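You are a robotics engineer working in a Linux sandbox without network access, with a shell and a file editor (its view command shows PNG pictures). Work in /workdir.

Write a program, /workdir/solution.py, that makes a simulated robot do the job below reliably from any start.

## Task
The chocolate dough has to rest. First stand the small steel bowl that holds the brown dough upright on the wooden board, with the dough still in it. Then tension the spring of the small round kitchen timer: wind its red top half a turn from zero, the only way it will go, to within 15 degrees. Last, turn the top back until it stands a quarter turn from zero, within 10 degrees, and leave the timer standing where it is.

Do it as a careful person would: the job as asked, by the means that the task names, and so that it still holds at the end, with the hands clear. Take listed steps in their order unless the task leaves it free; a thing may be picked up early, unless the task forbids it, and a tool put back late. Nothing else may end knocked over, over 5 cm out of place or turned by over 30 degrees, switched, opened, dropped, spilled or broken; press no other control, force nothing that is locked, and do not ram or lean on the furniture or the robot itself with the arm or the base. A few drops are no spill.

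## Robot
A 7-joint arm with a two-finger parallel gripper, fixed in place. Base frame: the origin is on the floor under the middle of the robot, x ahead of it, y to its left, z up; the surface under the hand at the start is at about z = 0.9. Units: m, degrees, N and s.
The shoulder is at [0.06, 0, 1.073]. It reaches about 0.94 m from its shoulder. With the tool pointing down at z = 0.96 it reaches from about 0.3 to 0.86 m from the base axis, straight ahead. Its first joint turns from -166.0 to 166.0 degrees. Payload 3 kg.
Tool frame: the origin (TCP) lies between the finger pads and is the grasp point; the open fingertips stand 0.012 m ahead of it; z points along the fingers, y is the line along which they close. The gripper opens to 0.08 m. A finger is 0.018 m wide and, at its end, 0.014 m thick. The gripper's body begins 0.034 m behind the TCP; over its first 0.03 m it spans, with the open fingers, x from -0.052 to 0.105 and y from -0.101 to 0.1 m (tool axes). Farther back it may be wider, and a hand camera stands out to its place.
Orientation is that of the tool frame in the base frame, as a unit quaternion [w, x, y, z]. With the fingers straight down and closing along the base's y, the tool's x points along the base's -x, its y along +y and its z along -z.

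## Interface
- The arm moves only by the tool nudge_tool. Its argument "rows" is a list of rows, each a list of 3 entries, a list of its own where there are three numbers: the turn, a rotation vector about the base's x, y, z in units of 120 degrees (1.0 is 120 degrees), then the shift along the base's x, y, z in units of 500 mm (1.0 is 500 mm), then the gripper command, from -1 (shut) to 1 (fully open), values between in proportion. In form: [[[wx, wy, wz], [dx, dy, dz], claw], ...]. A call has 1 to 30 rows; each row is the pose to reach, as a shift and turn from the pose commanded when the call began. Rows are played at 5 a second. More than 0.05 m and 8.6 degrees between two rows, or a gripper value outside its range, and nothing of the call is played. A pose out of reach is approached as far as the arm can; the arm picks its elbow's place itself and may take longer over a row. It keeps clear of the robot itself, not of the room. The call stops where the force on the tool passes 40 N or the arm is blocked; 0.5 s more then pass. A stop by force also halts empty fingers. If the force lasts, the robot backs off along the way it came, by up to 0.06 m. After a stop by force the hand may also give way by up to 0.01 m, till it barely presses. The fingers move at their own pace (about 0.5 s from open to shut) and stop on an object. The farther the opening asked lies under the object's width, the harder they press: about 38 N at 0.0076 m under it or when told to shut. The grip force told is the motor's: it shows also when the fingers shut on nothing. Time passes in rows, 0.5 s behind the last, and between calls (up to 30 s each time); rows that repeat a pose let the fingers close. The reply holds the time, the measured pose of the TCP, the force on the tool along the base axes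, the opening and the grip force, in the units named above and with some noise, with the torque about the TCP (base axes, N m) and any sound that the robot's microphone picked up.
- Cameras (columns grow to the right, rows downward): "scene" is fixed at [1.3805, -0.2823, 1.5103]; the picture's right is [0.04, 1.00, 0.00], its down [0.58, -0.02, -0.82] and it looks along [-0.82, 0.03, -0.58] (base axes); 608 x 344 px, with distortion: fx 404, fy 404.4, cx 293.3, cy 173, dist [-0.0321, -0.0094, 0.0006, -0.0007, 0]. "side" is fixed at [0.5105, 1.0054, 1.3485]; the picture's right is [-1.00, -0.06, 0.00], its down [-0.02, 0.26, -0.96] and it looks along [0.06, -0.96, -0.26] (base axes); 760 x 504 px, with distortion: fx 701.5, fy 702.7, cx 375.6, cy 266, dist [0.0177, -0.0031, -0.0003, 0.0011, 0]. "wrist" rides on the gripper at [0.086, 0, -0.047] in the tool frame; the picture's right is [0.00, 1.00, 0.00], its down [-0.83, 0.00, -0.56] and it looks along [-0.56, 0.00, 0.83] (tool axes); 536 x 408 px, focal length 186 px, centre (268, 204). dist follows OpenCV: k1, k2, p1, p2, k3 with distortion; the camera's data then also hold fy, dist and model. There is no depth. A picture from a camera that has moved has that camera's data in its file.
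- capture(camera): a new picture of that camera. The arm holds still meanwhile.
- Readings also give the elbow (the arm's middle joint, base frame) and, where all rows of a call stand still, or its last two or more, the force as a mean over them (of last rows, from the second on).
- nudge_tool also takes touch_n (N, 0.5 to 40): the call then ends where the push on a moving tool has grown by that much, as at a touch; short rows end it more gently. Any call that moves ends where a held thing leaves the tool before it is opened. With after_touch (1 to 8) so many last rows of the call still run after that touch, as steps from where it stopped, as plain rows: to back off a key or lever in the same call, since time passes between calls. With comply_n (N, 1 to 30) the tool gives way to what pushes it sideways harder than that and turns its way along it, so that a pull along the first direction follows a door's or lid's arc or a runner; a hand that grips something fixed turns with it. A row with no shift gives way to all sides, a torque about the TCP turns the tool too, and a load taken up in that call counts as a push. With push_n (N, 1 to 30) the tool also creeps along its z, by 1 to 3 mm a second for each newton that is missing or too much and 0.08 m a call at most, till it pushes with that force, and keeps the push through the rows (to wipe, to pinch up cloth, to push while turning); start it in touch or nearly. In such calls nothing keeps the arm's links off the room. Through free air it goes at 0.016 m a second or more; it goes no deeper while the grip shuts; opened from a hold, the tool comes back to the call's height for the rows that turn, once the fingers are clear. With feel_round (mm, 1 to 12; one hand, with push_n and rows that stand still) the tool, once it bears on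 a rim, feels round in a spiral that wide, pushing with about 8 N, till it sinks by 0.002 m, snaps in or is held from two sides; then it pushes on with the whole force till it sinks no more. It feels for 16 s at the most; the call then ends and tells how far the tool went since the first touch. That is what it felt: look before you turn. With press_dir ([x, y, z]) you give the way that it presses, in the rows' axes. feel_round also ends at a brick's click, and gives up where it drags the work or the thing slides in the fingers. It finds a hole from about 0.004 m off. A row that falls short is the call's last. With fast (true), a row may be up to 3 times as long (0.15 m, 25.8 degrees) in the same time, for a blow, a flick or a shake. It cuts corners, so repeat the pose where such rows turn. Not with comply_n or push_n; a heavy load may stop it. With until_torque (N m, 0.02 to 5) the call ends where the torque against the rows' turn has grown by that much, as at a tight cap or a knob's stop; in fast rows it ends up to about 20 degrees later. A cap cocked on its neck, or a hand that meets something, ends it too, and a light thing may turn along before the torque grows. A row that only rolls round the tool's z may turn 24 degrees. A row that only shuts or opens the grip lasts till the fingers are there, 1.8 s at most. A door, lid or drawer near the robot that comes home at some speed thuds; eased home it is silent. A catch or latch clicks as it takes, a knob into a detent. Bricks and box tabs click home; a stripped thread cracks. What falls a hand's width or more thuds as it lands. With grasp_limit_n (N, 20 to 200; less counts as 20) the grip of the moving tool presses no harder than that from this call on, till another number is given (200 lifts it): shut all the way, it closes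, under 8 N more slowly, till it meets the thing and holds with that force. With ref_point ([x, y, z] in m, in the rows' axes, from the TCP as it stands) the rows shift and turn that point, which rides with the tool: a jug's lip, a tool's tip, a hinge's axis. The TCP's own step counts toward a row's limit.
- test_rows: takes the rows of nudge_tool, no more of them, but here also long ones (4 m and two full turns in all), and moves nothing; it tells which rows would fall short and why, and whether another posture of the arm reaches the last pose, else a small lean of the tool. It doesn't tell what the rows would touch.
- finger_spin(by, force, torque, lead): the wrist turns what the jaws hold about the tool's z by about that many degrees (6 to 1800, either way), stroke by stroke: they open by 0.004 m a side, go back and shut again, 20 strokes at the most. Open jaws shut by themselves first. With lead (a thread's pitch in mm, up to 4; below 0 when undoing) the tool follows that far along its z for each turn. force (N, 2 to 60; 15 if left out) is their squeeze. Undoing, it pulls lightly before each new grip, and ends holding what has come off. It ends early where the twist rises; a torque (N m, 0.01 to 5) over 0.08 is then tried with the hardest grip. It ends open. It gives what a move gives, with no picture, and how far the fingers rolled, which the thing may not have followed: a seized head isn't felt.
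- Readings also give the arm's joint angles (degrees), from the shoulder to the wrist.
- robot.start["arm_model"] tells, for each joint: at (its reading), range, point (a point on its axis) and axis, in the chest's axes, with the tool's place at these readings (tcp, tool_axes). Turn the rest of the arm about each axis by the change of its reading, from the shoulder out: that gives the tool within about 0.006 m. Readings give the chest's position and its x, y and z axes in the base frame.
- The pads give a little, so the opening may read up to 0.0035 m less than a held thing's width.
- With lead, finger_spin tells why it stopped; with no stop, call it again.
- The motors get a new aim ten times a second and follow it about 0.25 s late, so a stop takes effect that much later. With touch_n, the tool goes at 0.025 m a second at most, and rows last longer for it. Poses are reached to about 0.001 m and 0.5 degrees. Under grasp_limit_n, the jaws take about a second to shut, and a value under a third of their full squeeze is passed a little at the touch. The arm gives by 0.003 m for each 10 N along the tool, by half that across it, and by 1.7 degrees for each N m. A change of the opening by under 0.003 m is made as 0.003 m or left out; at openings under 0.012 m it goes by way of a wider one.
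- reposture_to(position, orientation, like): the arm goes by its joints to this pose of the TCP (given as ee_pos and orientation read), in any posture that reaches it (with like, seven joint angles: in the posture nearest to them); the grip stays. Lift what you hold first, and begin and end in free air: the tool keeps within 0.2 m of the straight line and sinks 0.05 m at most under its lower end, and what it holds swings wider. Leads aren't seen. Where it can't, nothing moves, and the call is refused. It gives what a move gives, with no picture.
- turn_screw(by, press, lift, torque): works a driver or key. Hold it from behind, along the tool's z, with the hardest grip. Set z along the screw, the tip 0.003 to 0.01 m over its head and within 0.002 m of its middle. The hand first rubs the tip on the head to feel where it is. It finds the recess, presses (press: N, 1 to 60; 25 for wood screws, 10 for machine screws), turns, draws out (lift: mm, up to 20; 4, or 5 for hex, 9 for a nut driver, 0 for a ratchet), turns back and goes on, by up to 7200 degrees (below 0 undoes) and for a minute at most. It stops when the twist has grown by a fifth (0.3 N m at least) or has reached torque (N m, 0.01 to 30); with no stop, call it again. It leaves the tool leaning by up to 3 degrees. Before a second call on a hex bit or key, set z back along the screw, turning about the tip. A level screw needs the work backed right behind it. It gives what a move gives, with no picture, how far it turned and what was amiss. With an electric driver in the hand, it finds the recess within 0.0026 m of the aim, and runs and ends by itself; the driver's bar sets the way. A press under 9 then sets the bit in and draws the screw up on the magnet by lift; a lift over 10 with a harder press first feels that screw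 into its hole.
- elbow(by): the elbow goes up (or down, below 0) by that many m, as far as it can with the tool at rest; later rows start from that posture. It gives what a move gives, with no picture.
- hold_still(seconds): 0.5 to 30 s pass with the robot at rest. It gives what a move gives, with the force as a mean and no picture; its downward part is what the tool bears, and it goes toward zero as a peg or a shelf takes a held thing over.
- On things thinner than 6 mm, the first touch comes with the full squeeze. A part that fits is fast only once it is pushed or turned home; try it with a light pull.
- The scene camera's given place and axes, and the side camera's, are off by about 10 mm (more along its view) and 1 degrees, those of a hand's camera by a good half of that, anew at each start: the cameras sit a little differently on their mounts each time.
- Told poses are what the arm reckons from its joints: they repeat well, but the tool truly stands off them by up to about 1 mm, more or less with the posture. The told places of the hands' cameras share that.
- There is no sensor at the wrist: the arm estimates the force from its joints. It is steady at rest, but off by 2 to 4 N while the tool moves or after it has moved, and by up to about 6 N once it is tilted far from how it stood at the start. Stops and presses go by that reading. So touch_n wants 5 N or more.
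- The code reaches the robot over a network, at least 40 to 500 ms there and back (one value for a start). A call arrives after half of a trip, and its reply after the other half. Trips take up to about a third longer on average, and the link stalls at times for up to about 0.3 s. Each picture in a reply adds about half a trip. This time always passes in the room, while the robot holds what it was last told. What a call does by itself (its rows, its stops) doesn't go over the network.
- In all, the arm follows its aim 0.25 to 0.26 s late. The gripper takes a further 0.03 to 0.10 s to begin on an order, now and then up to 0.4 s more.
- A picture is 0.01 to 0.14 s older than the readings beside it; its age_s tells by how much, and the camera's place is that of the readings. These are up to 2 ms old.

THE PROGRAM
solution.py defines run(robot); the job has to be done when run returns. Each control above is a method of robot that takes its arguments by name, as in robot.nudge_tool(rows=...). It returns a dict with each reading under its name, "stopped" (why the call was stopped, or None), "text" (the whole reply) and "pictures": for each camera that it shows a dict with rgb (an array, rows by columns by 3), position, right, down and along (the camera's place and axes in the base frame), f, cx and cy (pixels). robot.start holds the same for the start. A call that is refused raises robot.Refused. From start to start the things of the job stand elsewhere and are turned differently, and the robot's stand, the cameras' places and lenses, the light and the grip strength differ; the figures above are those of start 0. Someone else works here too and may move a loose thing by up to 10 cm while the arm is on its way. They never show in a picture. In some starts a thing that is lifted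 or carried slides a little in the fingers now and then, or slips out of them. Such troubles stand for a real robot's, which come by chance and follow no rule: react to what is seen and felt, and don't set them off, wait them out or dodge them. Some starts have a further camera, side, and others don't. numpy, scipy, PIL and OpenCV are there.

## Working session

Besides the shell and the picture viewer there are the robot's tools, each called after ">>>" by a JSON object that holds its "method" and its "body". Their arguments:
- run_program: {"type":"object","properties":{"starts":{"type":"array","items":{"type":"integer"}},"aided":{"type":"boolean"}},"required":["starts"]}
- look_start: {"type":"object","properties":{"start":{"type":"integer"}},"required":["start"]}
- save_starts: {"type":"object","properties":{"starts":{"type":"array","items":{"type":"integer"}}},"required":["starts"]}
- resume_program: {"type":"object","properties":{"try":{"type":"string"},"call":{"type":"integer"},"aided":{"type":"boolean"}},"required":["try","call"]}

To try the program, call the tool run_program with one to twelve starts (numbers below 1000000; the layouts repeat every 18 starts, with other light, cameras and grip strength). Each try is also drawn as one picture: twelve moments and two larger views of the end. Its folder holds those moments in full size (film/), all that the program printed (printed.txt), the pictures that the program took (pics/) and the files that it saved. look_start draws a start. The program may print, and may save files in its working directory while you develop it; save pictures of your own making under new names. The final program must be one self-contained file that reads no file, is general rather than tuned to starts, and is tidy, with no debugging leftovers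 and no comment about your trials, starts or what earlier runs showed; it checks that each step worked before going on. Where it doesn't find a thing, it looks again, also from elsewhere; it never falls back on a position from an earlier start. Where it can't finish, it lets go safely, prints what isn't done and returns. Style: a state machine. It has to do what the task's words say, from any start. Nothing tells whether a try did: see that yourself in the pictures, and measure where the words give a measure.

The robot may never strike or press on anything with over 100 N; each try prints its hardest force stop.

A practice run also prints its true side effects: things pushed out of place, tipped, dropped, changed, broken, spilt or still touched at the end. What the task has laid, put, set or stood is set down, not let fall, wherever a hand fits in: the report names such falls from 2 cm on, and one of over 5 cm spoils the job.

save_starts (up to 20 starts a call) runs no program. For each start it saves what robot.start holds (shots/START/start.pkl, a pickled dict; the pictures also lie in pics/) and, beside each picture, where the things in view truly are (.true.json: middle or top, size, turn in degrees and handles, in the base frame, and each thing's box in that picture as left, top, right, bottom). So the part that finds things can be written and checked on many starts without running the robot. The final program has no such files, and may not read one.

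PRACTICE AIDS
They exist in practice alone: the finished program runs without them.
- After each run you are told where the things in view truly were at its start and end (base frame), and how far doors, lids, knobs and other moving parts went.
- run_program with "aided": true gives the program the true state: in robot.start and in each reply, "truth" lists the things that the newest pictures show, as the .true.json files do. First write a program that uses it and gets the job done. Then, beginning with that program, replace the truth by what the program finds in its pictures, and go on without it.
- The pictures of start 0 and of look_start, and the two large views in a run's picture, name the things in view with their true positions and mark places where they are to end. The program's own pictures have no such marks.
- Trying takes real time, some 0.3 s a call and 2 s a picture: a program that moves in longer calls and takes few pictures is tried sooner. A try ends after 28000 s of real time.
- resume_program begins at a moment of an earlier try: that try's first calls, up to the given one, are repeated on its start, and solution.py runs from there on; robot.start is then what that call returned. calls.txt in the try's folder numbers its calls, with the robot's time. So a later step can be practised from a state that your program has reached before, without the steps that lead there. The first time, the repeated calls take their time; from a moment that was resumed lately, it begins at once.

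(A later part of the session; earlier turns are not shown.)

View /tmp/a.png

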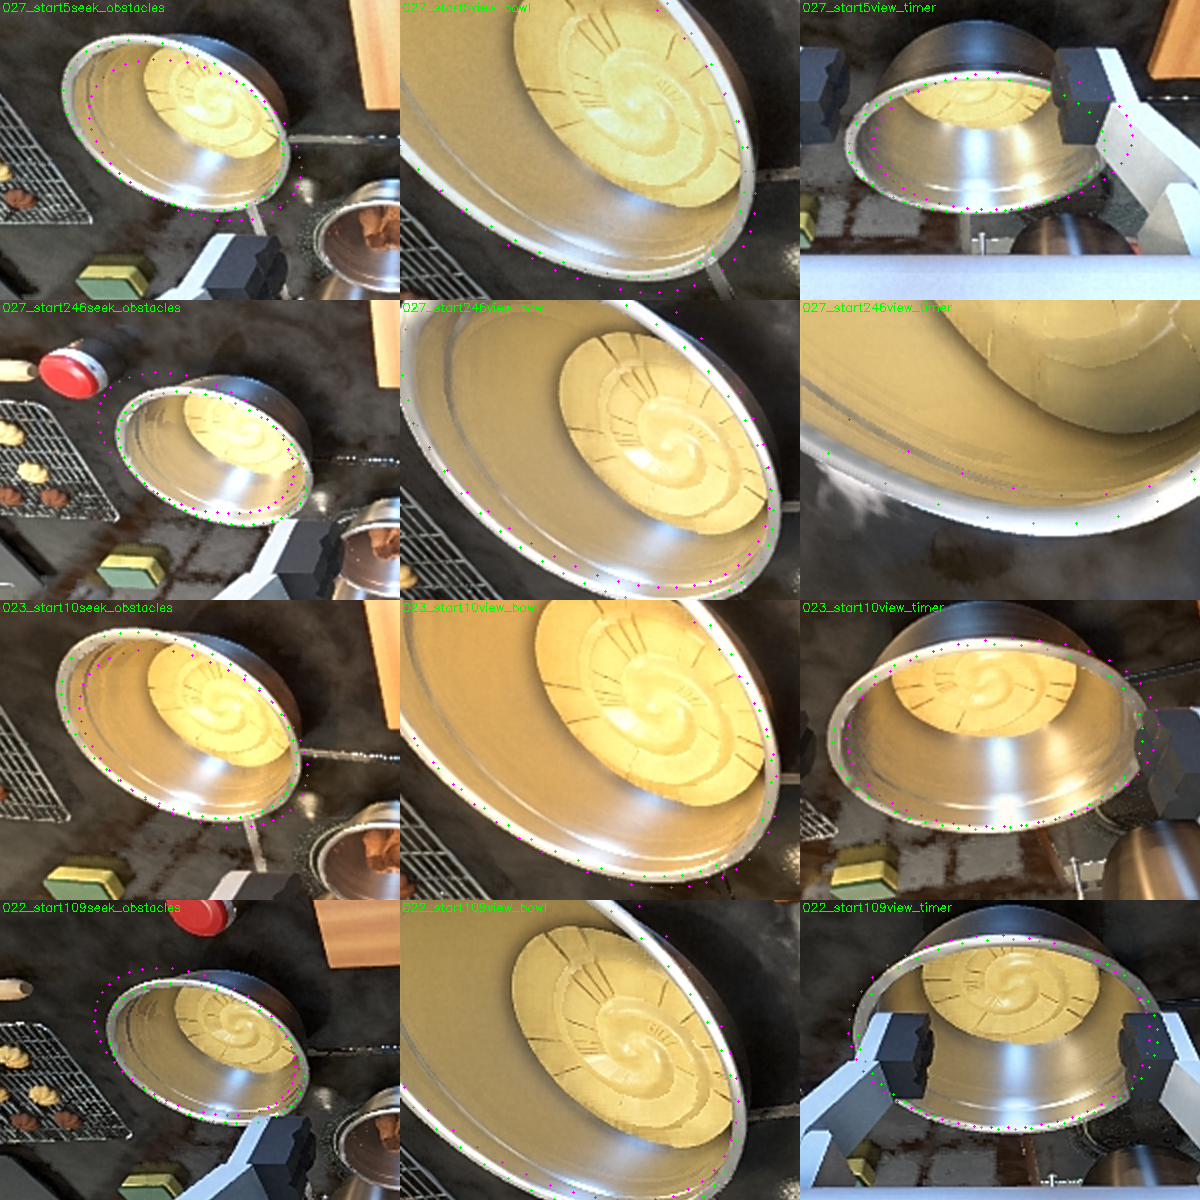

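```bash
cd /workdir && ls && cat mk.sh && wc -l dev/*.py && cat dev/a_head.py dev/b0_view.py dev/b1_bowl.py
```

```text
aug.py
dev
ds.py
geo.py
mk.sh
mont.py
old
pics
pl.py
runs
shots
solution.py
start0
t1.py
t10.py
t11.py
t12.py
t13.py
t14.py
t15.py
t16.py
t17.py
t18.py
t19.py
t2.py
t20.py
t21.py
t22.py
t23.py
t24.py
t25.py
t26.py
t27.py
t28.py
t3.py
t4.py
t5.py
t6.py
t7.py
t8.py
t9.py
tr.py
#!/bin/bash
cd /workdir
cat dev/a_head.py dev/b0_view.py dev/b1_bowl.py dev/b2_board.py dev/b3_timer.py dev/c_arm.py dev/d_job.py "$@" > solution.py
python3 -c "import ast;ast.parse(open('solution.py').read())" && wc -l solution.py
   80 dev/a_head.py
   64 dev/b0_view.py
   88 dev/b1_bowl.py
   76 dev/b2_board.py
   71 dev/b3_timer.py
  224 dev/c_arm.py
  332 dev/d_job.py
   19 dev/e1.py
   26 dev/e2.py
   22 dev/e3.py
   12 dev/e4.py
   19 dev/e5.py
   65 dev/e6.py
   17 dev/e7.py
   14 dev/e8.py
   19 dev/e9.py
   41 dev/lib.py
   49 dev/z_dev.py
   40 dev/z_fault.py
 1278 total
"""Stand the dough bowl on the board, wind the kitchen timer half a turn and turn it back to a quarter.

Lengths are in m and angles in degrees. A pose of the hand is the array
(x, y, z, yaw, tip, lean): the TCP, the heading of the tool's x (the camera's side), and
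the tool's turns out of the vertical about its own x and y.
"""
from collections import Counter, defaultdict, namedtuple
from itertools import cycle, islice

import cv2
import numpy as np
from scipy.ndimage import gaussian_filter1d
from scipy.optimize import least_squares
from scipy.spatial.transform import Rotation

Round = namedtuple("Round", "xy top radius slope", defaults=[np.zeros(2)])
Board = namedtuple("Board", "xy yaw")
Colour = namedtuple("Colour", "hues saturation value")
Kind = namedtuple("Kind", "radius top filling firmness")
Hold = namedtuple("Hold", "facing depth sag opening")
Dial = namedtuple("Dial", "xy numerals ticks pointer")

# The things.
COUNTER_Z = 0.9
BOARD_SIZE = np.array([0.34, 0.24])
BOARD_Z = COUNTER_Z + 0.016
BOWL_RADIUS, BOWL_HEIGHT, BOWL_FOOT = 0.1005, 0.089, 0.055
FLANGE_MIDDLE = 0.004
TIMER_RADIUS, TIMER_HEIGHT, RED_HEIGHT = 0.031, 0.062, 0.0095
WOOD = Colour((14, 62), 0.3, 0.42)
RED = Colour((-14, 11), 0.45, 0.1)
DOUGH_BOWL = Kind(BOWL_RADIUS, COUNTER_Z + BOWL_HEIGHT + 0.01, Colour((8, 30), 0.27, 0.15), 0.02)
BATTER_BOWL = Kind(0.119, COUNTER_Z + 0.104, Colour((32, 64), 0.22, 0.35), 5.0)
SHOVED = 0.15

# The arm.
SHOULDER = np.array([0.06, 0.0])
REACH = (0.35, 0.80)
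HEADINGS = (-75.0, 105.0)
ROLLS = (-180.0, 100.0)
FINGERTIP = 0.012
TRAVEL_Z, LOOKOUT_Z = COUNTER_Z + 0.22, COUNTER_Z + 0.4
OPEN, HALF_OPEN, SHUT = 1.0, 0.4, -1.0
ROW_TURN, ROWS_A_CALL = 7.5, 22
ROUND_THE_MAST = [(-0.36, 0.24, 1.2, 330), (-0.36, 0.04, 1.4, 355), (-0.15, -0.01, 1.5, 315),
                  (0.05, 0.1, 1.5, 285), (0.2, 0.38, 1.35, 250)]

# Holding the bowl by its wall. Its weight pries the fingers apart as it sags, over the pads' lever.
WALL_RADIUS, WALL_DEPTH, WALL_SLOPE = 0.088, 0.025, 10.0
WALL_OPENINGS, PAD_LEVER = (0.0015, 0.02), 0.0165
PLACED_RIM_Z = BOARD_Z + BOWL_HEIGHT
CARRY_RIM_Z = PLACED_RIM_Z + 0.023
CARRY_LEG = 0.11

# Turning the timer's top, clockwise from zero. The clockwork runs back by RUN_DOWN a second.
WOUND, SET = (181.0, 8.0), (92.0, 4.0)
RUN_DOWN = 0.1
DIAL_DEPTH, DIAL_OPENINGS = 0.007, (0.056, 0.066)
PRESS_DEPTHS, PRESS_FORCE = (0.009, 0.013), 9.0


def direction(angle):
    return np.stack([np.cos(np.radians(angle)), np.sin(np.radians(angle))], axis=-1)


def bearing(vector):
    return float(np.degrees(np.arctan2(vector[1], vector[0])))


def wrap(angle, period=360.0):
    return (angle + period / 2) % period - period / 2


def distance(a, b):
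    return float(np.linalg.norm(np.asarray(a) - b))


def at_height(xy, z):
    xy = np.asarray(xy, float)
    return np.concatenate([xy, np.broadcast_to(z, xy.shape[:-1])[..., None]], axis=-1)


# ---------------------------------------------------------------- pictures

def mounted(position, axes, mount):
    """A camera's place and axes, put right by a shift and a turn (radians) along its own axes."""
    return position + mount[:3] @ axes, Rotation.from_rotvec(mount[3:]).as_matrix() @ axes


class View:
    """A picture that can be read at points of the room."""

    def __init__(self, picture, mount=np.zeros(6)):
        self.rgb = np.asarray(picture["rgb"], np.float32) / 255
        self.rgb *= np.clip(0.88 / (np.percentile(self.rgb.max(axis=-1), 97) + 0.01), 1.0, 1.7)
        self.position, self.axes = mounted(np.array(picture["position"], float), np.array(
            [picture["right"], picture["down"], picture["along"]], float), mount)
        self.focal = np.array([picture["f"], picture.get("fy", picture["f"])], float)
        self.middle = np.array([picture["cx"], picture["cy"]], float)
        self.distortion = np.array(picture.get("dist", np.zeros(5)), float)

    def pixels(self, points):
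        k1, k2, p1, p2, k3 = self.distortion
        local = (points - self.position) @ self.axes.T
        x, y = np.moveaxis(local[..., :2] / np.maximum(local[..., 2:], 0.01), -1, 0)
        rr = x * x + y * y
        swell = 1 + rr * (k1 + rr * (k2 + rr * k3))
        bent = np.stack([x * swell + 2 * p1 * x * y + p2 * (rr + 2 * x * x),
                         y * swell + 2 * p2 * x * y + p1 * (rr + 2 * y * y)], axis=-1)
        off_lens = (local[..., 2] < 0.01) | (np.abs(swell - 1) > 0.2)
        return np.where(off_lens[..., None], -9.0, bent * self.focal + self.middle).astype(np.float32)

    def colours(self, points, covers=()):
        """The colours at a grid of points, and which of them are in the picture and not behind a cover."""
        pixels = self.pixels(points)
        seen = np.all((pixels > 1) & (pixels < np.array(self.rgb.shape[1::-1]) - 2), axis=-1)
        for cover in covers:
            for depth in (0.0, 0.02, 0.04, 0.06):
                crossing = on_level(self.position, points - self.position, cover.top - depth)
                seen &= np.linalg.norm(crossing - cover.xy, axis=-1) > cover.radius + 0.008 - 8 * depth ** 2
        return cv2.remap(self.rgb, pixels, None, cv2.INTER_LINEAR, borderMode=cv2.BORDER_REPLICATE), seen


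def on_level(origin, rays, z):
    """Where rays from an origin cross the height z."""
    return origin[:2] + rays[..., :2] * (z - origin[2]) / rays[..., 2:]


def grid(middle, span, cell):
    steps = np.arange(-round(span / cell), round(span / cell) + 1) * cell
    return middle + np.stack(np.meshgrid(steps, steps), axis=-1)


def spread(image, kernel):
    """For each cell, the sum of the image under the kernel laid on that cell."""
    return cv2.filter2D(image.astype(np.float32), -1, kernel.astype(np.float32), borderType=cv2.BORDER_CONSTANT)


def tinted(rgb, colour):
    """Where the hue is in the colour's range, and saturation and value are above the colour's."""
    hue, saturation, value = np.moveaxis(cv2.cvtColor(rgb, cv2.COLOR_RGB2HSV), -1, 0)
    first, last = colour.hues
    washed_out = np.interp(value, (0.8, 0.95), (1.0, 0.4))
    return ((hue - first) % 360 < last - first) & (saturation > colour.saturation * washed_out) & (value > colour.value)


# ---------------------------------------------------------------- the bowls

def match_ring(view, kind, near, span, cell=0.004):
    """How clear the clearest ring of a bowl's size with its filling's colour inside is, and its middle."""
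    radius = kind.radius - FLANGE_MIDDLE
    places = grid(near, span + radius, cell)
    rgb, seen = view.colours(at_height(places, kind.top))
    shade = cv2.GaussianBlur(np.sqrt(rgb[..., 2]), (0, 0), 0.8)
    slope = cv2.Sobel(shade, -1, 1, 0) + 1j * cv2.Sobel(shade, -1, 0, 1)
    edge = seen * slope ** 2 / (np.abs(slope) ** 2 + 0.15 ** 2)
    offsets = grid(0.0, radius + 0.01, cell) @ (1, 1j)
    ring, disc = np.abs(np.abs(offsets) - radius) < 0.0075, np.abs(offsets) < 0.8 * radius
    radial = ring * np.exp(2j * np.angle(offsets))
    roundness = spread(edge.real, radial.real) + spread(edge.imag, radial.imag)
    roundness /= np.maximum(spread(seen, ring), 0.7 * ring.sum())
    filled = spread(tinted(rgb, kind.filling) & seen, disc) / np.maximum(spread(seen, disc), 0.5 * disc.sum())
    score = roundness * np.clip(filled / 0.3, 0, 1) * (np.linalg.norm(places - near, axis=-1) < span)
    best = np.unravel_index(np.argmax(score), score.shape)
    return score[best], places[best]


def across_rim(view, points):
    """At each point of a rim, the direction that crosses it squarely in the picture."""
    across = np.cross(points - view.position, np.roll(points, 1, axis=-2) - np.roll(points, -1, axis=-2))
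    return across / np.linalg.norm(across, axis=-1, keepdims=True)


def ridge(left, middle, right):
    return middle - (left + right) / 2 - np.abs(left - right) / 4


def fit_rim(view, kind, xy):
    """Fits a rim to the steel-grey ridge in a picture; gives it with the share of the rim that fits."""
    around = direction(np.arange(0.0, 360.0, 3.0)) * (kind.radius - FLANGE_MIDDLE)
    guess = np.r_[xy, kind.top, 0.0, 0.0]
    firmness = np.array([0.01, 0.01, kind.firmness, kind.firmness / 2, kind.firmness / 2])
    step, width = 0.0005, 14

    def circle(fit):
        return at_height(fit[:2] + around, fit[2] - 0.002 + around @ fit[3:])

    def misses(fit):
        return np.sum((circle(fit) - marks) * across, axis=1)[found]

    fit = guess
    for search in (40, 24, 14, 8):
        across = across_rim(view, circle(fit))
        lines = circle(fit)[:, None] + across[:, None] * step * np.arange(-search - width, search + width + 1)[:, None]
        rgb, seen = view.colours(lines)
        shade = cv2.GaussianBlur(np.sqrt(rgb[..., 2]), (0, 0), sigmaX=width / 4, sigmaY=0.01)
        height = ridge(shade[:, :-2 * width], shade[:, width:-width], shade[:, 2 * width:])
        height *= seen[:, :-2 * width] & seen[:, 2 * width:]
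        found = height.max(axis=1) > 0.03
        marks = lines[np.arange(len(lines)), height.argmax(axis=1) + width]
        fit = least_squares(lambda fit: np.r_[misses(fit), firmness * (fit - guess)], fit,
                            loss="cauchy", f_scale=step * search / 5, x_scale=(1, 1, 1, 10, 10)).x
    return Round(fit[:2], fit[2], kind.radius, fit[3:]), np.sum(np.abs(misses(fit)) < 0.002) / len(around)


def find_bowl(view, near, span, kind=DOUGH_BOWL):
    """The rim of a bowl of this kind within span of a place, or None."""
    score, xy = match_ring(view, kind, near, span)
    if score < 0.3:
        return None
    rim, share = fit_rim(view, kind, xy)
    return rim if share > 0.4 and score + share > 0.9 else None


def find_batter_bowl(view, near, span):
    return find_bowl(view, near, span, BATTER_BOWL)


def held_depth(view, pose, hold):
    """How far below the rim the fingers now hold the bowl's wall."""
    ahead = direction(hold.facing)
    depth, reach, tilt = (axis.reshape(-1, 1) for axis in np.meshgrid(
        np.arange(-0.004, 0.033, 0.001), WALL_RADIUS + np.arange(-0.004, 0.007, 0.002),
        np.radians(pose[4] - WALL_SLOPE - hold.sag + np.arange(-2, 3))))
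    middles = at_height(pose[:2] + ahead * (reach - depth * tilt), (pose[2] + depth + reach * tilt)[:, 0])
    around = direction(np.arange(0.0, 360.0, 5.0)) * (BOWL_RADIUS - FLANGE_MIDDLE)
    points = middles[:, None] + at_height(around, -0.002) + (tilt * (around @ ahead))[..., None] * (0, 0, 1)
    across = across_rim(view, points)
    rgb, seen = zip(*(view.colours(points + step * across) for step in (-0.0055, -0.002, 0.0, 0.002, 0.0055)))
    left, *middle, right = np.sqrt(np.array(rgb)[..., 2])
    score = np.mean(np.clip(ridge(left, np.mean(middle, axis=0), right), -0.05, 0.1) * np.all(seen, axis=0), axis=1)
    return float(depth[np.argmax(score - 0.5 * np.abs(depth[:, 0] - hold.depth)), 0])
```

```bash
cd /workdir && cat dev/b2_board.py dev/b3_timer.py
```

```text
# ---------------------------------------------------------------- the board

def board_axes(board):
    return direction(np.array([board.yaw, board.yaw + 90.0]))


def beyond_board(board, xy):
    """How far points lie outside the board's edges (below 0: inside)."""
    return np.max(np.abs((xy - board.xy) @ board_axes(board).T) - BOARD_SIZE / 2, axis=-1)


def match_board(view, near, span, covers, cell=0.006):
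    """The board that best explains the wood in a picture, and how well it fits where it is in sight."""
    places = grid(near, span + 0.24, cell)
    rgb, seen = view.colours(at_height(places, BOARD_Z), covers)
    wood, dark = tinted(rgb, WOOD) & seen, (rgb.max(axis=-1) < 0.35) & seen
    away = np.linalg.norm(places - near, axis=-1)
    matches = []
    for yaw in np.arange(0.0, 180.0, 4.0):
        beyond = beyond_board(Board(np.zeros(2), yaw), grid(0.0, 0.24, cell))
        inside, border = beyond < 0, (beyond > 0.005) & (beyond < 0.03)
        score = np.where(away < span, spread(wood, inside - 2.0 * border) - spread(dark, inside), -np.inf)
        best = np.unravel_index(np.argmax(score), score.shape)
        matches.append((score[best], Board(places[best], yaw)))
    score, board = max(matches, key=lambda match: match[0])
    return board, score / (1 + np.sum(seen & (beyond_board(board, places) < 0)))


def board_edge(view, board, covers, search):
    """Points of the wood's edge that the picture shows near the edges of this board, one a centimetre."""
    steps = np.arange(-search - 0.006, search + 0.006, 0.0005)[:, None]
    lines = []
    for side in range(4):
        outward, along = direction(board.yaw + 90.0 * np.array([side, side + 1]))
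        depth, length = np.roll(BOARD_SIZE, side) / 2
        lines += [board.xy + along * shift + outward * (depth + steps)
                  for shift in np.arange(0.015 - length, length - 0.01, 0.01)]
    lines = at_height(lines, BOARD_Z)
    rgb, seen = view.colours(lines, covers)
    warmth = cv2.GaussianBlur(rgb[..., 0] - rgb[..., 2], (0, 0), sigmaX=2.5, sigmaY=0.01)
    ends = (tinted(rgb, WOOD) & seen)[:, :-24] & seen[:, 24:] & (warmth[:, 24:] < 0.5 * warmth[:, :-24])
    drop = (warmth[:, 8:-16] - warmth[:, 16:-8]) * ends
    found = np.flatnonzero(drop.max(axis=1) > 0.06)
    return lines[found, drop[found].argmax(axis=1) + 12]


def find_board(view, near, span, covers=()):
    """The board within span of a place, or None. Covers are things that may hide a part of it."""
    board, share = match_board(view, near, span, covers)
    for search in (0.03, 0.01):
        edge = board_edge(view, board, covers, search)[:, :2]
        if share < 0.55 or len(edge) < 40:
            return None
        fit = least_squares(lambda fit: beyond_board(Board(fit[:2], fit[2]), edge), np.r_[board.xy, board.yaw],
                            loss="cauchy", f_scale=search / 5, x_scale=(1, 1, 300))
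        board = Board(fit.x[:2], fit.x[2])
    return board if np.sum(np.abs(fit.fun) < 0.005) >= 42 else None


def fit_mount(views, boards):
    """How the hand's camera sits off its told place, and the board, from views of it; None if they disagree."""
    sights = [(board_edge(view, board, (), 0.012) - view.position) @ view.axes.T for view, board in zip(views, boards)]

    def misses(fit):
        cameras = [mounted(view.position, view.axes, fit[:6]) for view in views]
        return [beyond_board(Board(fit[6:8], fit[8]), on_level(position, rays @ axes, BOARD_Z))
                for rays, (position, axes) in zip(sights, cameras)]

    fit = np.r_[np.zeros(6), boards[-1].xy, boards[-1].yaw]
    for tolerance in (0.01, 0.001):
        fit = least_squares(lambda fit: np.concatenate([*misses(fit), 0.1 * fit[:3], 0.05 * fit[3:6]]), fit,
                            loss="cauchy", f_scale=tolerance, x_scale=np.r_[np.ones(8), 300]).x
    agree = all(np.mean(np.abs(miss) < 0.002) > 0.7 for miss in misses(fit))
    return (fit[:6], Board(fit[6:8], fit[8])) if agree and np.linalg.norm(fit[:3]) < 0.03 else None


# ---------------------------------------------------------------- the timer

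def red_tops(view, near, span, top, cell):
    """The middles of the red patches that are wholly in the picture and as wide as the timer."""
    places = grid(near, span + 0.08, cell)
    rgb, seen = view.colours(at_height(places, top - RED_HEIGHT))
    count, labels, sizes, _ = cv2.connectedComponentsWithStats(np.uint8(tinted(rgb, RED) & seen))
    for label in range(1, count):
        if sizes[label, cv2.CC_STAT_AREA] * cell ** 2 < TIMER_RADIUS ** 2:
            continue
        patch = labels == label
        away = bearing(places[patch].mean(axis=0) - view.position[:2])
        axes = direction(np.array([away, away + 90.0]))
        low, high = np.percentile(places[patch] @ axes.T, (0.2, 99.8), axis=0)
        length, width = (high - low) / (2 * TIMER_RADIUS)
        middle = np.array([low[0] + TIMER_RADIUS, (low[1] + high[1]) / 2]) @ axes
        whole = seen[cv2.dilate(np.uint8(patch), np.ones((3, 3))) > 0].all()
        if whole and 0.8 < width < 1.25 and 0.7 < length < 2.5 and distance(middle, near) < span:
            yield middle


def find_timer(view, near, span, top=COUNTER_Z + TIMER_HEIGHT):
    """The timer within span of a place, or None."""
    for span, cell in ((span, 0.003), (0.015, 0.0004)):
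        near = min(red_tops(view, near, span, top, cell), key=lambda xy: distance(xy, near), default=None)
        if near is None:
            return None
    return Round(near, top, TIMER_RADIUS)


def unroll_dial(views, timer):
    """The timer's side for each half degree of heading, from views all round it; None if it is not there."""
    sightings = [(view, find_timer(view, timer.xy, 0.02, timer.top)) for view in views]
    sightings = [(view, seen.xy) for view, seen in sightings if seen]
    if len(sightings) < len(views) - 1:
        return None
    heights = timer.top - RED_HEIGHT - np.arange(2, 54) * 0.0005
    numerals, ticks, base = slice(0, 15), slice(17, 28), slice(40, 52)
    fan = np.arange(-88, 89)
    weight = np.cos(np.radians(fan * 0.9))
    strips, weights = np.zeros((3, 720)), np.full(720, 0.05)
    for view, xy in sightings:
        columns = (round(2 * bearing(view.position[:2] - xy)) + fan) % 720
        wall = xy + TIMER_RADIUS * direction(columns / 2)
        rgb, _ = view.colours(np.array([at_height(wall, z) for z in heights]))
        white = cv2.GaussianBlur(rgb[..., 1], (0, 0), 1.0)
        ink = 1 - white / (cv2.morphologyEx(white, cv2.MORPH_CLOSE, np.ones((1, 35))) + 0.01)
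        red = (rgb[..., 0] - rgb[..., 1:].max(axis=-1)) / (rgb[..., 0] + 0.1)
        strips[:, columns] += weight * [ink[numerals].mean(axis=0), ink[ticks].mean(axis=0), red[base].mean(axis=0)]
        weights[columns] += weight
    strips = gaussian_filter1d(strips / weights, 4, mode="wrap")
    marks = strips[:2] - gaussian_filter1d(strips[:2], 24, mode="wrap")
    narrow = strips[2] - np.maximum(np.roll(strips[2], 14), np.roll(strips[2], -14))
    middle = np.mean([xy for _, xy in sightings], axis=0)
    return Dial(middle, *marks, np.argmax(narrow) / 2 if narrow.max() > 0.1 else None)


def dial_angle(zero, dial, turned):
    """How far the top stands from zero, or None if the marks are unclear.

    The marks look alike half a turn on; turned, the hand's own count, tells the halves apart.
    """
    fit = sum(np.fft.irfft(np.fft.rfft(then) * np.conj(np.fft.rfft(now)))
              / (np.linalg.norm(then) * np.linalg.norm(now) + 1e-9)
              for then, now in ((zero.numerals, dial.numerals), (zero.ticks, dial.ticks))).reshape(2, -1).mean(axis=0)
    if fit.max() < 1.1:
        return None
    base_turn = 0.0 if None in (zero.pointer, dial.pointer) else wrap(dial.pointer - zero.pointer)
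    return turned + wrap(np.argmax(fit) / 2 - turned, 180.0) + base_turn
```

```bash
cd /workdir && cat dev/c_arm.py; cat dev/z_dev.py
```

```text
# ---------------------------------------------------------------- poses and clearance

FLIP = Rotation.from_euler("x", 180, degrees=True)


def orientation(pose):
    return FLIP * Rotation.from_euler("ZXY", [-pose[3], pose[4], pose[5]], degrees=True)


def hand_pose(xy, z, roll=0.0, lean=0.0):
    """The pose over xy with the wrist rolled clockwise from 'camera towards the robot'."""
    return np.array([xy[0], xy[1], z, bearing(xy - SHOULDER) + 180.0 - roll, 0.0, lean])


def roll_for(xy, yaw):
    """The roll within the wrist's range that comes nearest to this yaw of the hand over xy."""
    middle = np.mean(ROLLS)
    return float(np.clip(middle + wrap(bearing(xy - SHOULDER) + 180.0 - yaw - middle), *ROLLS))


def changed(pose, z=None, dz=0.0, turn=0.0):
    """The pose at another height, or turned clockwise as seen from above."""
    pose = np.array(pose)
    pose[2] = pose[2] + dz if z is None else z
    pose[3] -= turn
    return pose


def withdrawn(pose, by):
    """The pose drawn back along the fingers."""
    return pose - np.r_[orientation(pose).apply([0, 0, by]), 0, 0, 0]


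def steps_between(start, goal, step, turn):
    change = goal - start
    count = int(max(np.linalg.norm(change[:3]) / step, np.linalg.norm(change[3:]) / turn)) + 1
    return list(np.linspace(start, goal, count + 1)[1:])


def within_reach(xy, farthest=REACH[1]):
    return SHOULDER + direction(bearing(xy - SHOULDER)) * np.clip(distance(xy, SHOULDER), REACH[0], farthest)


def box_points(*spans):
    axes = [np.linspace(low, high, int((high - low) / 0.012) + 2) for low, high in spans]
    return np.stack(np.meshgrid(*axes), axis=-1).reshape(-1, 3)


HAND_POINTS = np.vstack([
    box_points((-0.034, 0.034), (-0.102, 0.102), (-0.064, -0.034)),  # body
    box_points((-0.052, 0.105), (-0.028, 0.028), (-0.064, -0.034)),  # camera and back block
    box_points((-0.011, 0.011), (-0.064, 0.064), (-0.034, FINGERTIP)),  # open fingers
])


def hand_clearance(pose, obstacles):
    """The least distance between the hand and the obstacles, taken as upright cylinders."""
    points = orientation(pose).apply(HAND_POINTS) + pose[:3]
    gaps = [1.0]
    for thing in obstacles:
        beside = np.linalg.norm(points[:, :2] - thing.xy, axis=1) - thing.radius
        above = points[:, 2] - thing.top
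        gaps.append(np.hypot(np.maximum(beside, 0), np.maximum(above, 0)).min())
    return float(min(gaps))


def bowl_clearance(xy, obstacles):
    return min([distance(xy, thing.xy) - thing.radius - BOWL_RADIUS for thing in obstacles] + [1.0])


def wall_pose(xy, rim_z, facing, depth=WALL_DEPTH, sag=0.0):
    """The pose that holds the wall of a level bowl at xy; facing is the heading from the hand to its middle."""
    return np.r_[xy - WALL_RADIUS * direction(facing), rim_z - depth, facing + 270.0, WALL_SLOPE + sag, 0.0]


def grasp_pose(bowl, facing):
    """The pose that takes the wall of a bowl as it stands, level or not."""
    ahead, aside = direction(np.array([facing, facing - 90.0])) @ bowl.slope
    pose = wall_pose(bowl.xy + WALL_DEPTH * bowl.slope, bowl.top - WALL_RADIUS * ahead, facing)
    return pose + np.r_[0, 0, 0, 0, np.degrees([ahead, aside])]


def choose_facing(xy, rim_z, obstacles):
    """The side from which to hold a bowl at xy: in reach, clear, and as near the robot's side as can be."""
    def cost(swing):
        pose = wall_pose(xy, rim_z, ahead + swing)
        out_of_reach = distance(pose[:2], within_reach(pose[:2]))
        crowded = max(0.0, 0.02 - hand_clearance(pose, obstacles))
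        return abs(swing) + 4000 * out_of_reach + 8000 * crowded

    ahead = bearing(xy - SHOULDER)
    return ahead + min(np.arange(-80.0, 81.0, 10.0), key=cost)


def choose_spot(board, obstacles):
    """The place for the bowl: the board's middle, or the nearest place on it that leaves room."""
    slack = BOARD_SIZE / 2 - BOWL_FOOT - 0.02
    spots = [board.xy + (slack * (a, b)) @ board_axes(board)
             for a in np.linspace(-1, 1, 13) for b in np.linspace(-1, 1, 9)]
    return min(spots, key=lambda xy: distance(xy, board.xy) + 5 * max(0.0, 0.04 - bowl_clearance(xy, obstacles)))


def carry_path(start, goal, facings, obstacles):
    """Stations (x, y, rim height, facing) of the bowl: low and round the obstacles, or else over them."""
    parts = np.linspace(0, 1, 41)
    aside = direction(bearing(goal - start) + 90.0)

    def path(bulge, rim_z):
        places = start + np.outer(parts, goal - start) + np.outer(bulge * np.sin(np.pi * parts), aside)
        return np.c_[at_height(places, rim_z), np.interp(parts, (0, 1), facings)]

    wanted = max(-0.01, min(0.035, *(bowl_clearance(xy, obstacles) - 0.003 for xy in (start, goal))))
    for bulge in sorted(np.arange(-6, 7) * 0.025, key=abs):
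        stations = path(bulge, CARRY_RIM_Z)
        if all(bowl_clearance(station[:2], obstacles) >= wanted
               and hand_clearance(wall_pose(station[:2], *station[2:]), obstacles) >= 0.012 for station in stations):
            return stations
    return path(0.0, max(thing.top for thing in obstacles) + BOWL_HEIGHT + 0.025)


def first_leg(stations):
    """The first of the equal legs of a path, a station a row, beginning and ending gently."""
    length = np.linalg.norm(np.diff(stations[:, :2], axis=0), axis=1).sum()
    share = 1 / (length // CARRY_LEG + 1)
    rows = int(share * max(length / 0.014, np.ptp(stations[:, 3]) / 3)) + 4
    parts = share * (1 - np.cos(np.linspace(0, np.pi, rows))) / 2
    return np.transpose([np.interp(parts, np.linspace(0, 1, len(stations)), column) for column in stations.T])


def choose_swing(timer, obstacles):
    """The lean, and the first and last roll, between which the hand can turn freely on the timer."""
    rolls = np.arange(ROLLS[0] + 15, ROLLS[1] - 9, 2.5)
    for margin, least in ((0.014, 45.0), (0.009, 30.0), (0.005, 15.0)):
        for lean in (0.0, -10.0, -15.0, -20.0):
            free = [hand_clearance(hand_pose(timer.xy, timer.top - DIAL_DEPTH, roll, lean), obstacles) >= margin
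                    for roll in rolls]
            edges = np.flatnonzero(np.diff(np.r_[0, free, 0])).reshape(-1, 2)
            spans = [(rolls[first], rolls[behind - 1]) for first, behind in edges]
            first, last = max(spans, key=lambda span: span[1] - span[0], default=(0.0, 0.0))
            if last - first >= least:
                return lean, first, last
    return None


# ---------------------------------------------------------------- the arm

class Arm:
    """Plays poses as rows and keeps the commanded pose (aim) and the measured one (pose)."""

    def __init__(self, robot):
        self.robot = robot
        self.claw = OPEN
        self.aim = hand_pose(np.array(robot.start["ee_pos"][:2]), 0.0, roll=robot.start["joint angles"][6])
        self.note(robot.start)
        self.aim = self.pose

    def note(self, reply):
        w, x, y, z = reply["orientation"]
        back, tip, lean = (FLIP.inv() * Rotation.from_quat([x, y, z, w])).as_euler("ZXY", degrees=True)
        self.pose = np.r_[reply["ee_pos"], self.aim[3] + wrap(-back - self.aim[3]), tip, lean]
        self.force = np.array(reply["contact_force"])
        self.opening = reply["opening"]
        self.time = reply["t"]

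    def rows(self, poses):
        undo = orientation(self.aim).inv()
        return [[((orientation(pose) * undo).as_rotvec(degrees=True) / 120).tolist(),
                 ((pose[:3] - self.aim[:3]) / 0.5).tolist(), self.claw] for pose in poses]

    def play(self, poses, pressing=False, **options):
        """Goes through the poses; tells whether the hand got to the last one."""
        for first in range(0, len(poses), ROWS_A_CALL):
            batch = poses[first:first + ROWS_A_CALL]
            reply = self.robot.nudge_tool(rows=self.rows(batch), **options)
            self.aim = np.array(batch[-1])
            self.note(reply)
            miss = self.pose - self.aim
            short = np.linalg.norm(miss[:3]) > (0.02 if pressing else 0.008) or np.abs(miss[3:]).max() > 4
            if reply["stopped"] or short:
                self.aim = self.pose
                return False
        return True

    def line(self, goal, step=0.03, turn=ROW_TURN, **options):
        """Goes straight to a pose, by at most step and turn a row."""
        return self.play(steps_between(self.aim, goal, step, turn), **options)

    def travel(self, goal):
        """Goes to a pose above everything on the counter, in an arc round the robot."""
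        if self.aim[2] < TRAVEL_Z - 0.005 and not self.line(changed(self.aim, z=TRAVEL_Z)):
            return False
        ends = [np.r_[bearing(pose[:2] - SHOULDER), distance(pose[:2], SHOULDER), pose[2:]] for pose in (self.aim, goal)]
        change = ends[1] - ends[0]
        arc = np.radians(change[0]) * max(ends[0][1], ends[1][1])
        count = int(max(np.linalg.norm([arc, *change[1:3]]) / 0.04, np.linalg.norm(change[3:]) / ROW_TURN)) + 1
        return self.play([np.r_[SHOULDER + direction(p[0]) * p[1], p[2:]] for p in np.linspace(*ends, count + 1)[1:]])

    def unhook(self):
        """If the arm lies behind the mast of its stand, takes the hand round the mast and over the shoulder."""
        xy, z = self.aim[:2], self.aim[2]
        heading = bearing(xy - SHOULDER)
        if heading < 90.0 or not self.line(hand_pose(xy, z)):
            return
        in_front = hand_pose(SHOULDER + 0.5 * direction(70.0), z + 0.1)
        if "body" in self.robot.test_rows(rows=self.rows([in_front]))["text"]:
            self.travel(hand_pose(SHOULDER + max(0.48, distance(xy, SHOULDER)) * direction(heading + 8.0), z))
            for station in ROUND_THE_MAST:
                self.line(np.r_[station, 0.0, 0.0], step=0.04)

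    def grip(self, claw):
        self.claw = claw
        return self.play([self.aim] * 4)

    def rest(self):
        """Holds still and gives the mean upward force on the tool."""
        self.note(self.robot.hold_still(seconds=0.5))
        return self.force[2]

    def settle(self):
        """Takes the measured pose as the aim, in free air, so that stops leave no offset between the two."""
        self.rest()
        self.aim = self.pose


# ================= development only
import pickle, time as _time
_Job = Job
class Job(_Job):
    def __init__(self, robot):
        self.T = {t['name']: t for t in robot.start.get('truth', [])}
        self.log = []
        self.tag = 'start'
        super().__init__(robot)
    def view(self, camera="wrist"):
        r = self.robot.capture(camera=camera)
        for t in r.get('truth', []): self.T[t['name']] = t
        self.log.append(dict(tag=self.tag + ('' if camera == 'wrist' else '_' + camera), pic=r['pictures'][camera], truth=dict(self.T), pose=self.arm.pose,
                             mount=np.array(self.mounts[camera]), hold=self.hold and tuple(self.hold)))
        return View(r["pictures"][camera], self.mounts[camera])
    def err(self, thing, name):
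        if not thing or name not in self.T: return '-'
        return '%.0f' % (1000 * distance(thing.xy, self.T[name]['centre'][:2]))
    def run(self):
        state = self.seek_board
        out = []
        try:
            while state:
                self.visits[state] += 1
                if self.visits[state] > (40 if state in (self.carry, self.stroke) else 10):
                    return
                self.tag = n = state.__name__
                state = state()
                B = self.T.get('small steel bowl', {}); D = self.T.get('dial', {})
                info = ''
                if n in ('seek_board', 'calibrate'): info = 'W' + self.err(self.board, 'wooden pastry board')
                if n == 'seek_obstacles': info = 'M' + self.err(self.batter, 'medium steel bowl') + ' T' + self.err(self.timer, 'dial')
                if n in ('seek_bowl', 'view_bowl', 'approach'):
                    info = 'B' + self.err(self.bowl, 'small steel bowl')
                    if self.bowl and B: info += ' z%.0f s%.2f' % (1000 * (self.bowl.top - B['foot_top_z'][1]), np.hypot(*self.bowl.slope))
                    if self.placed: info += ' W' + self.err(self.board, 'wooden pastry board')
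                if n in ('lift', 'carry') and self.hold: info = 'd%.0f s%.0f' % (1000 * self.hold.depth, self.hold.sag) + (' t%.0f' % B['tilt'] if B else '')
                if n == 'set_down' and self.hold: info = 'z%.0f' % (1000 * (self.arm.pose[2] + self.hold.depth - PLACED_RIM_Z))
                if n == 'view_timer': info = 'T' + self.err(self.timer, 'dial') + ' M' + self.err(self.batter, 'medium steel bowl') + ' %s' % (self.swing and [int(v) for v in self.swing],)
                if n in ('read_dial', 'stroke'): info = '%.0f' % self.angle() + (('/%s' % D.get('now')) if D and n == 'read_dial' else '')
                if not self.T and n in ('seek_board', 'calibrate', 'seek_obstacles', 'seek_bowl', 'view_bowl', 'approach'): info = ''
                if not self.T and n == 'view_timer': info = '%s' % (self.swing and [int(v) for v in self.swing],)
                short = {'seek_board': 'sW', 'calibrate': 'cal', 'seek_obstacles': 'sO', 'seek_bowl': 'sB', 'view_bowl': 'vB', 'approach': 'ap', 'carry': 'c', 'view_timer': 'vT', 'read_dial': 'R', 'lower_hand': 'lh', 'stroke': 's'}
                out.append(short.get(n, n) + ('(%s)' % info if info else ''))
        finally:
            print(' '.join(out), 't=%.0f' % self.arm.time)
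            pickle.dump(self.log, open('log.pkl', 'wb'))
```

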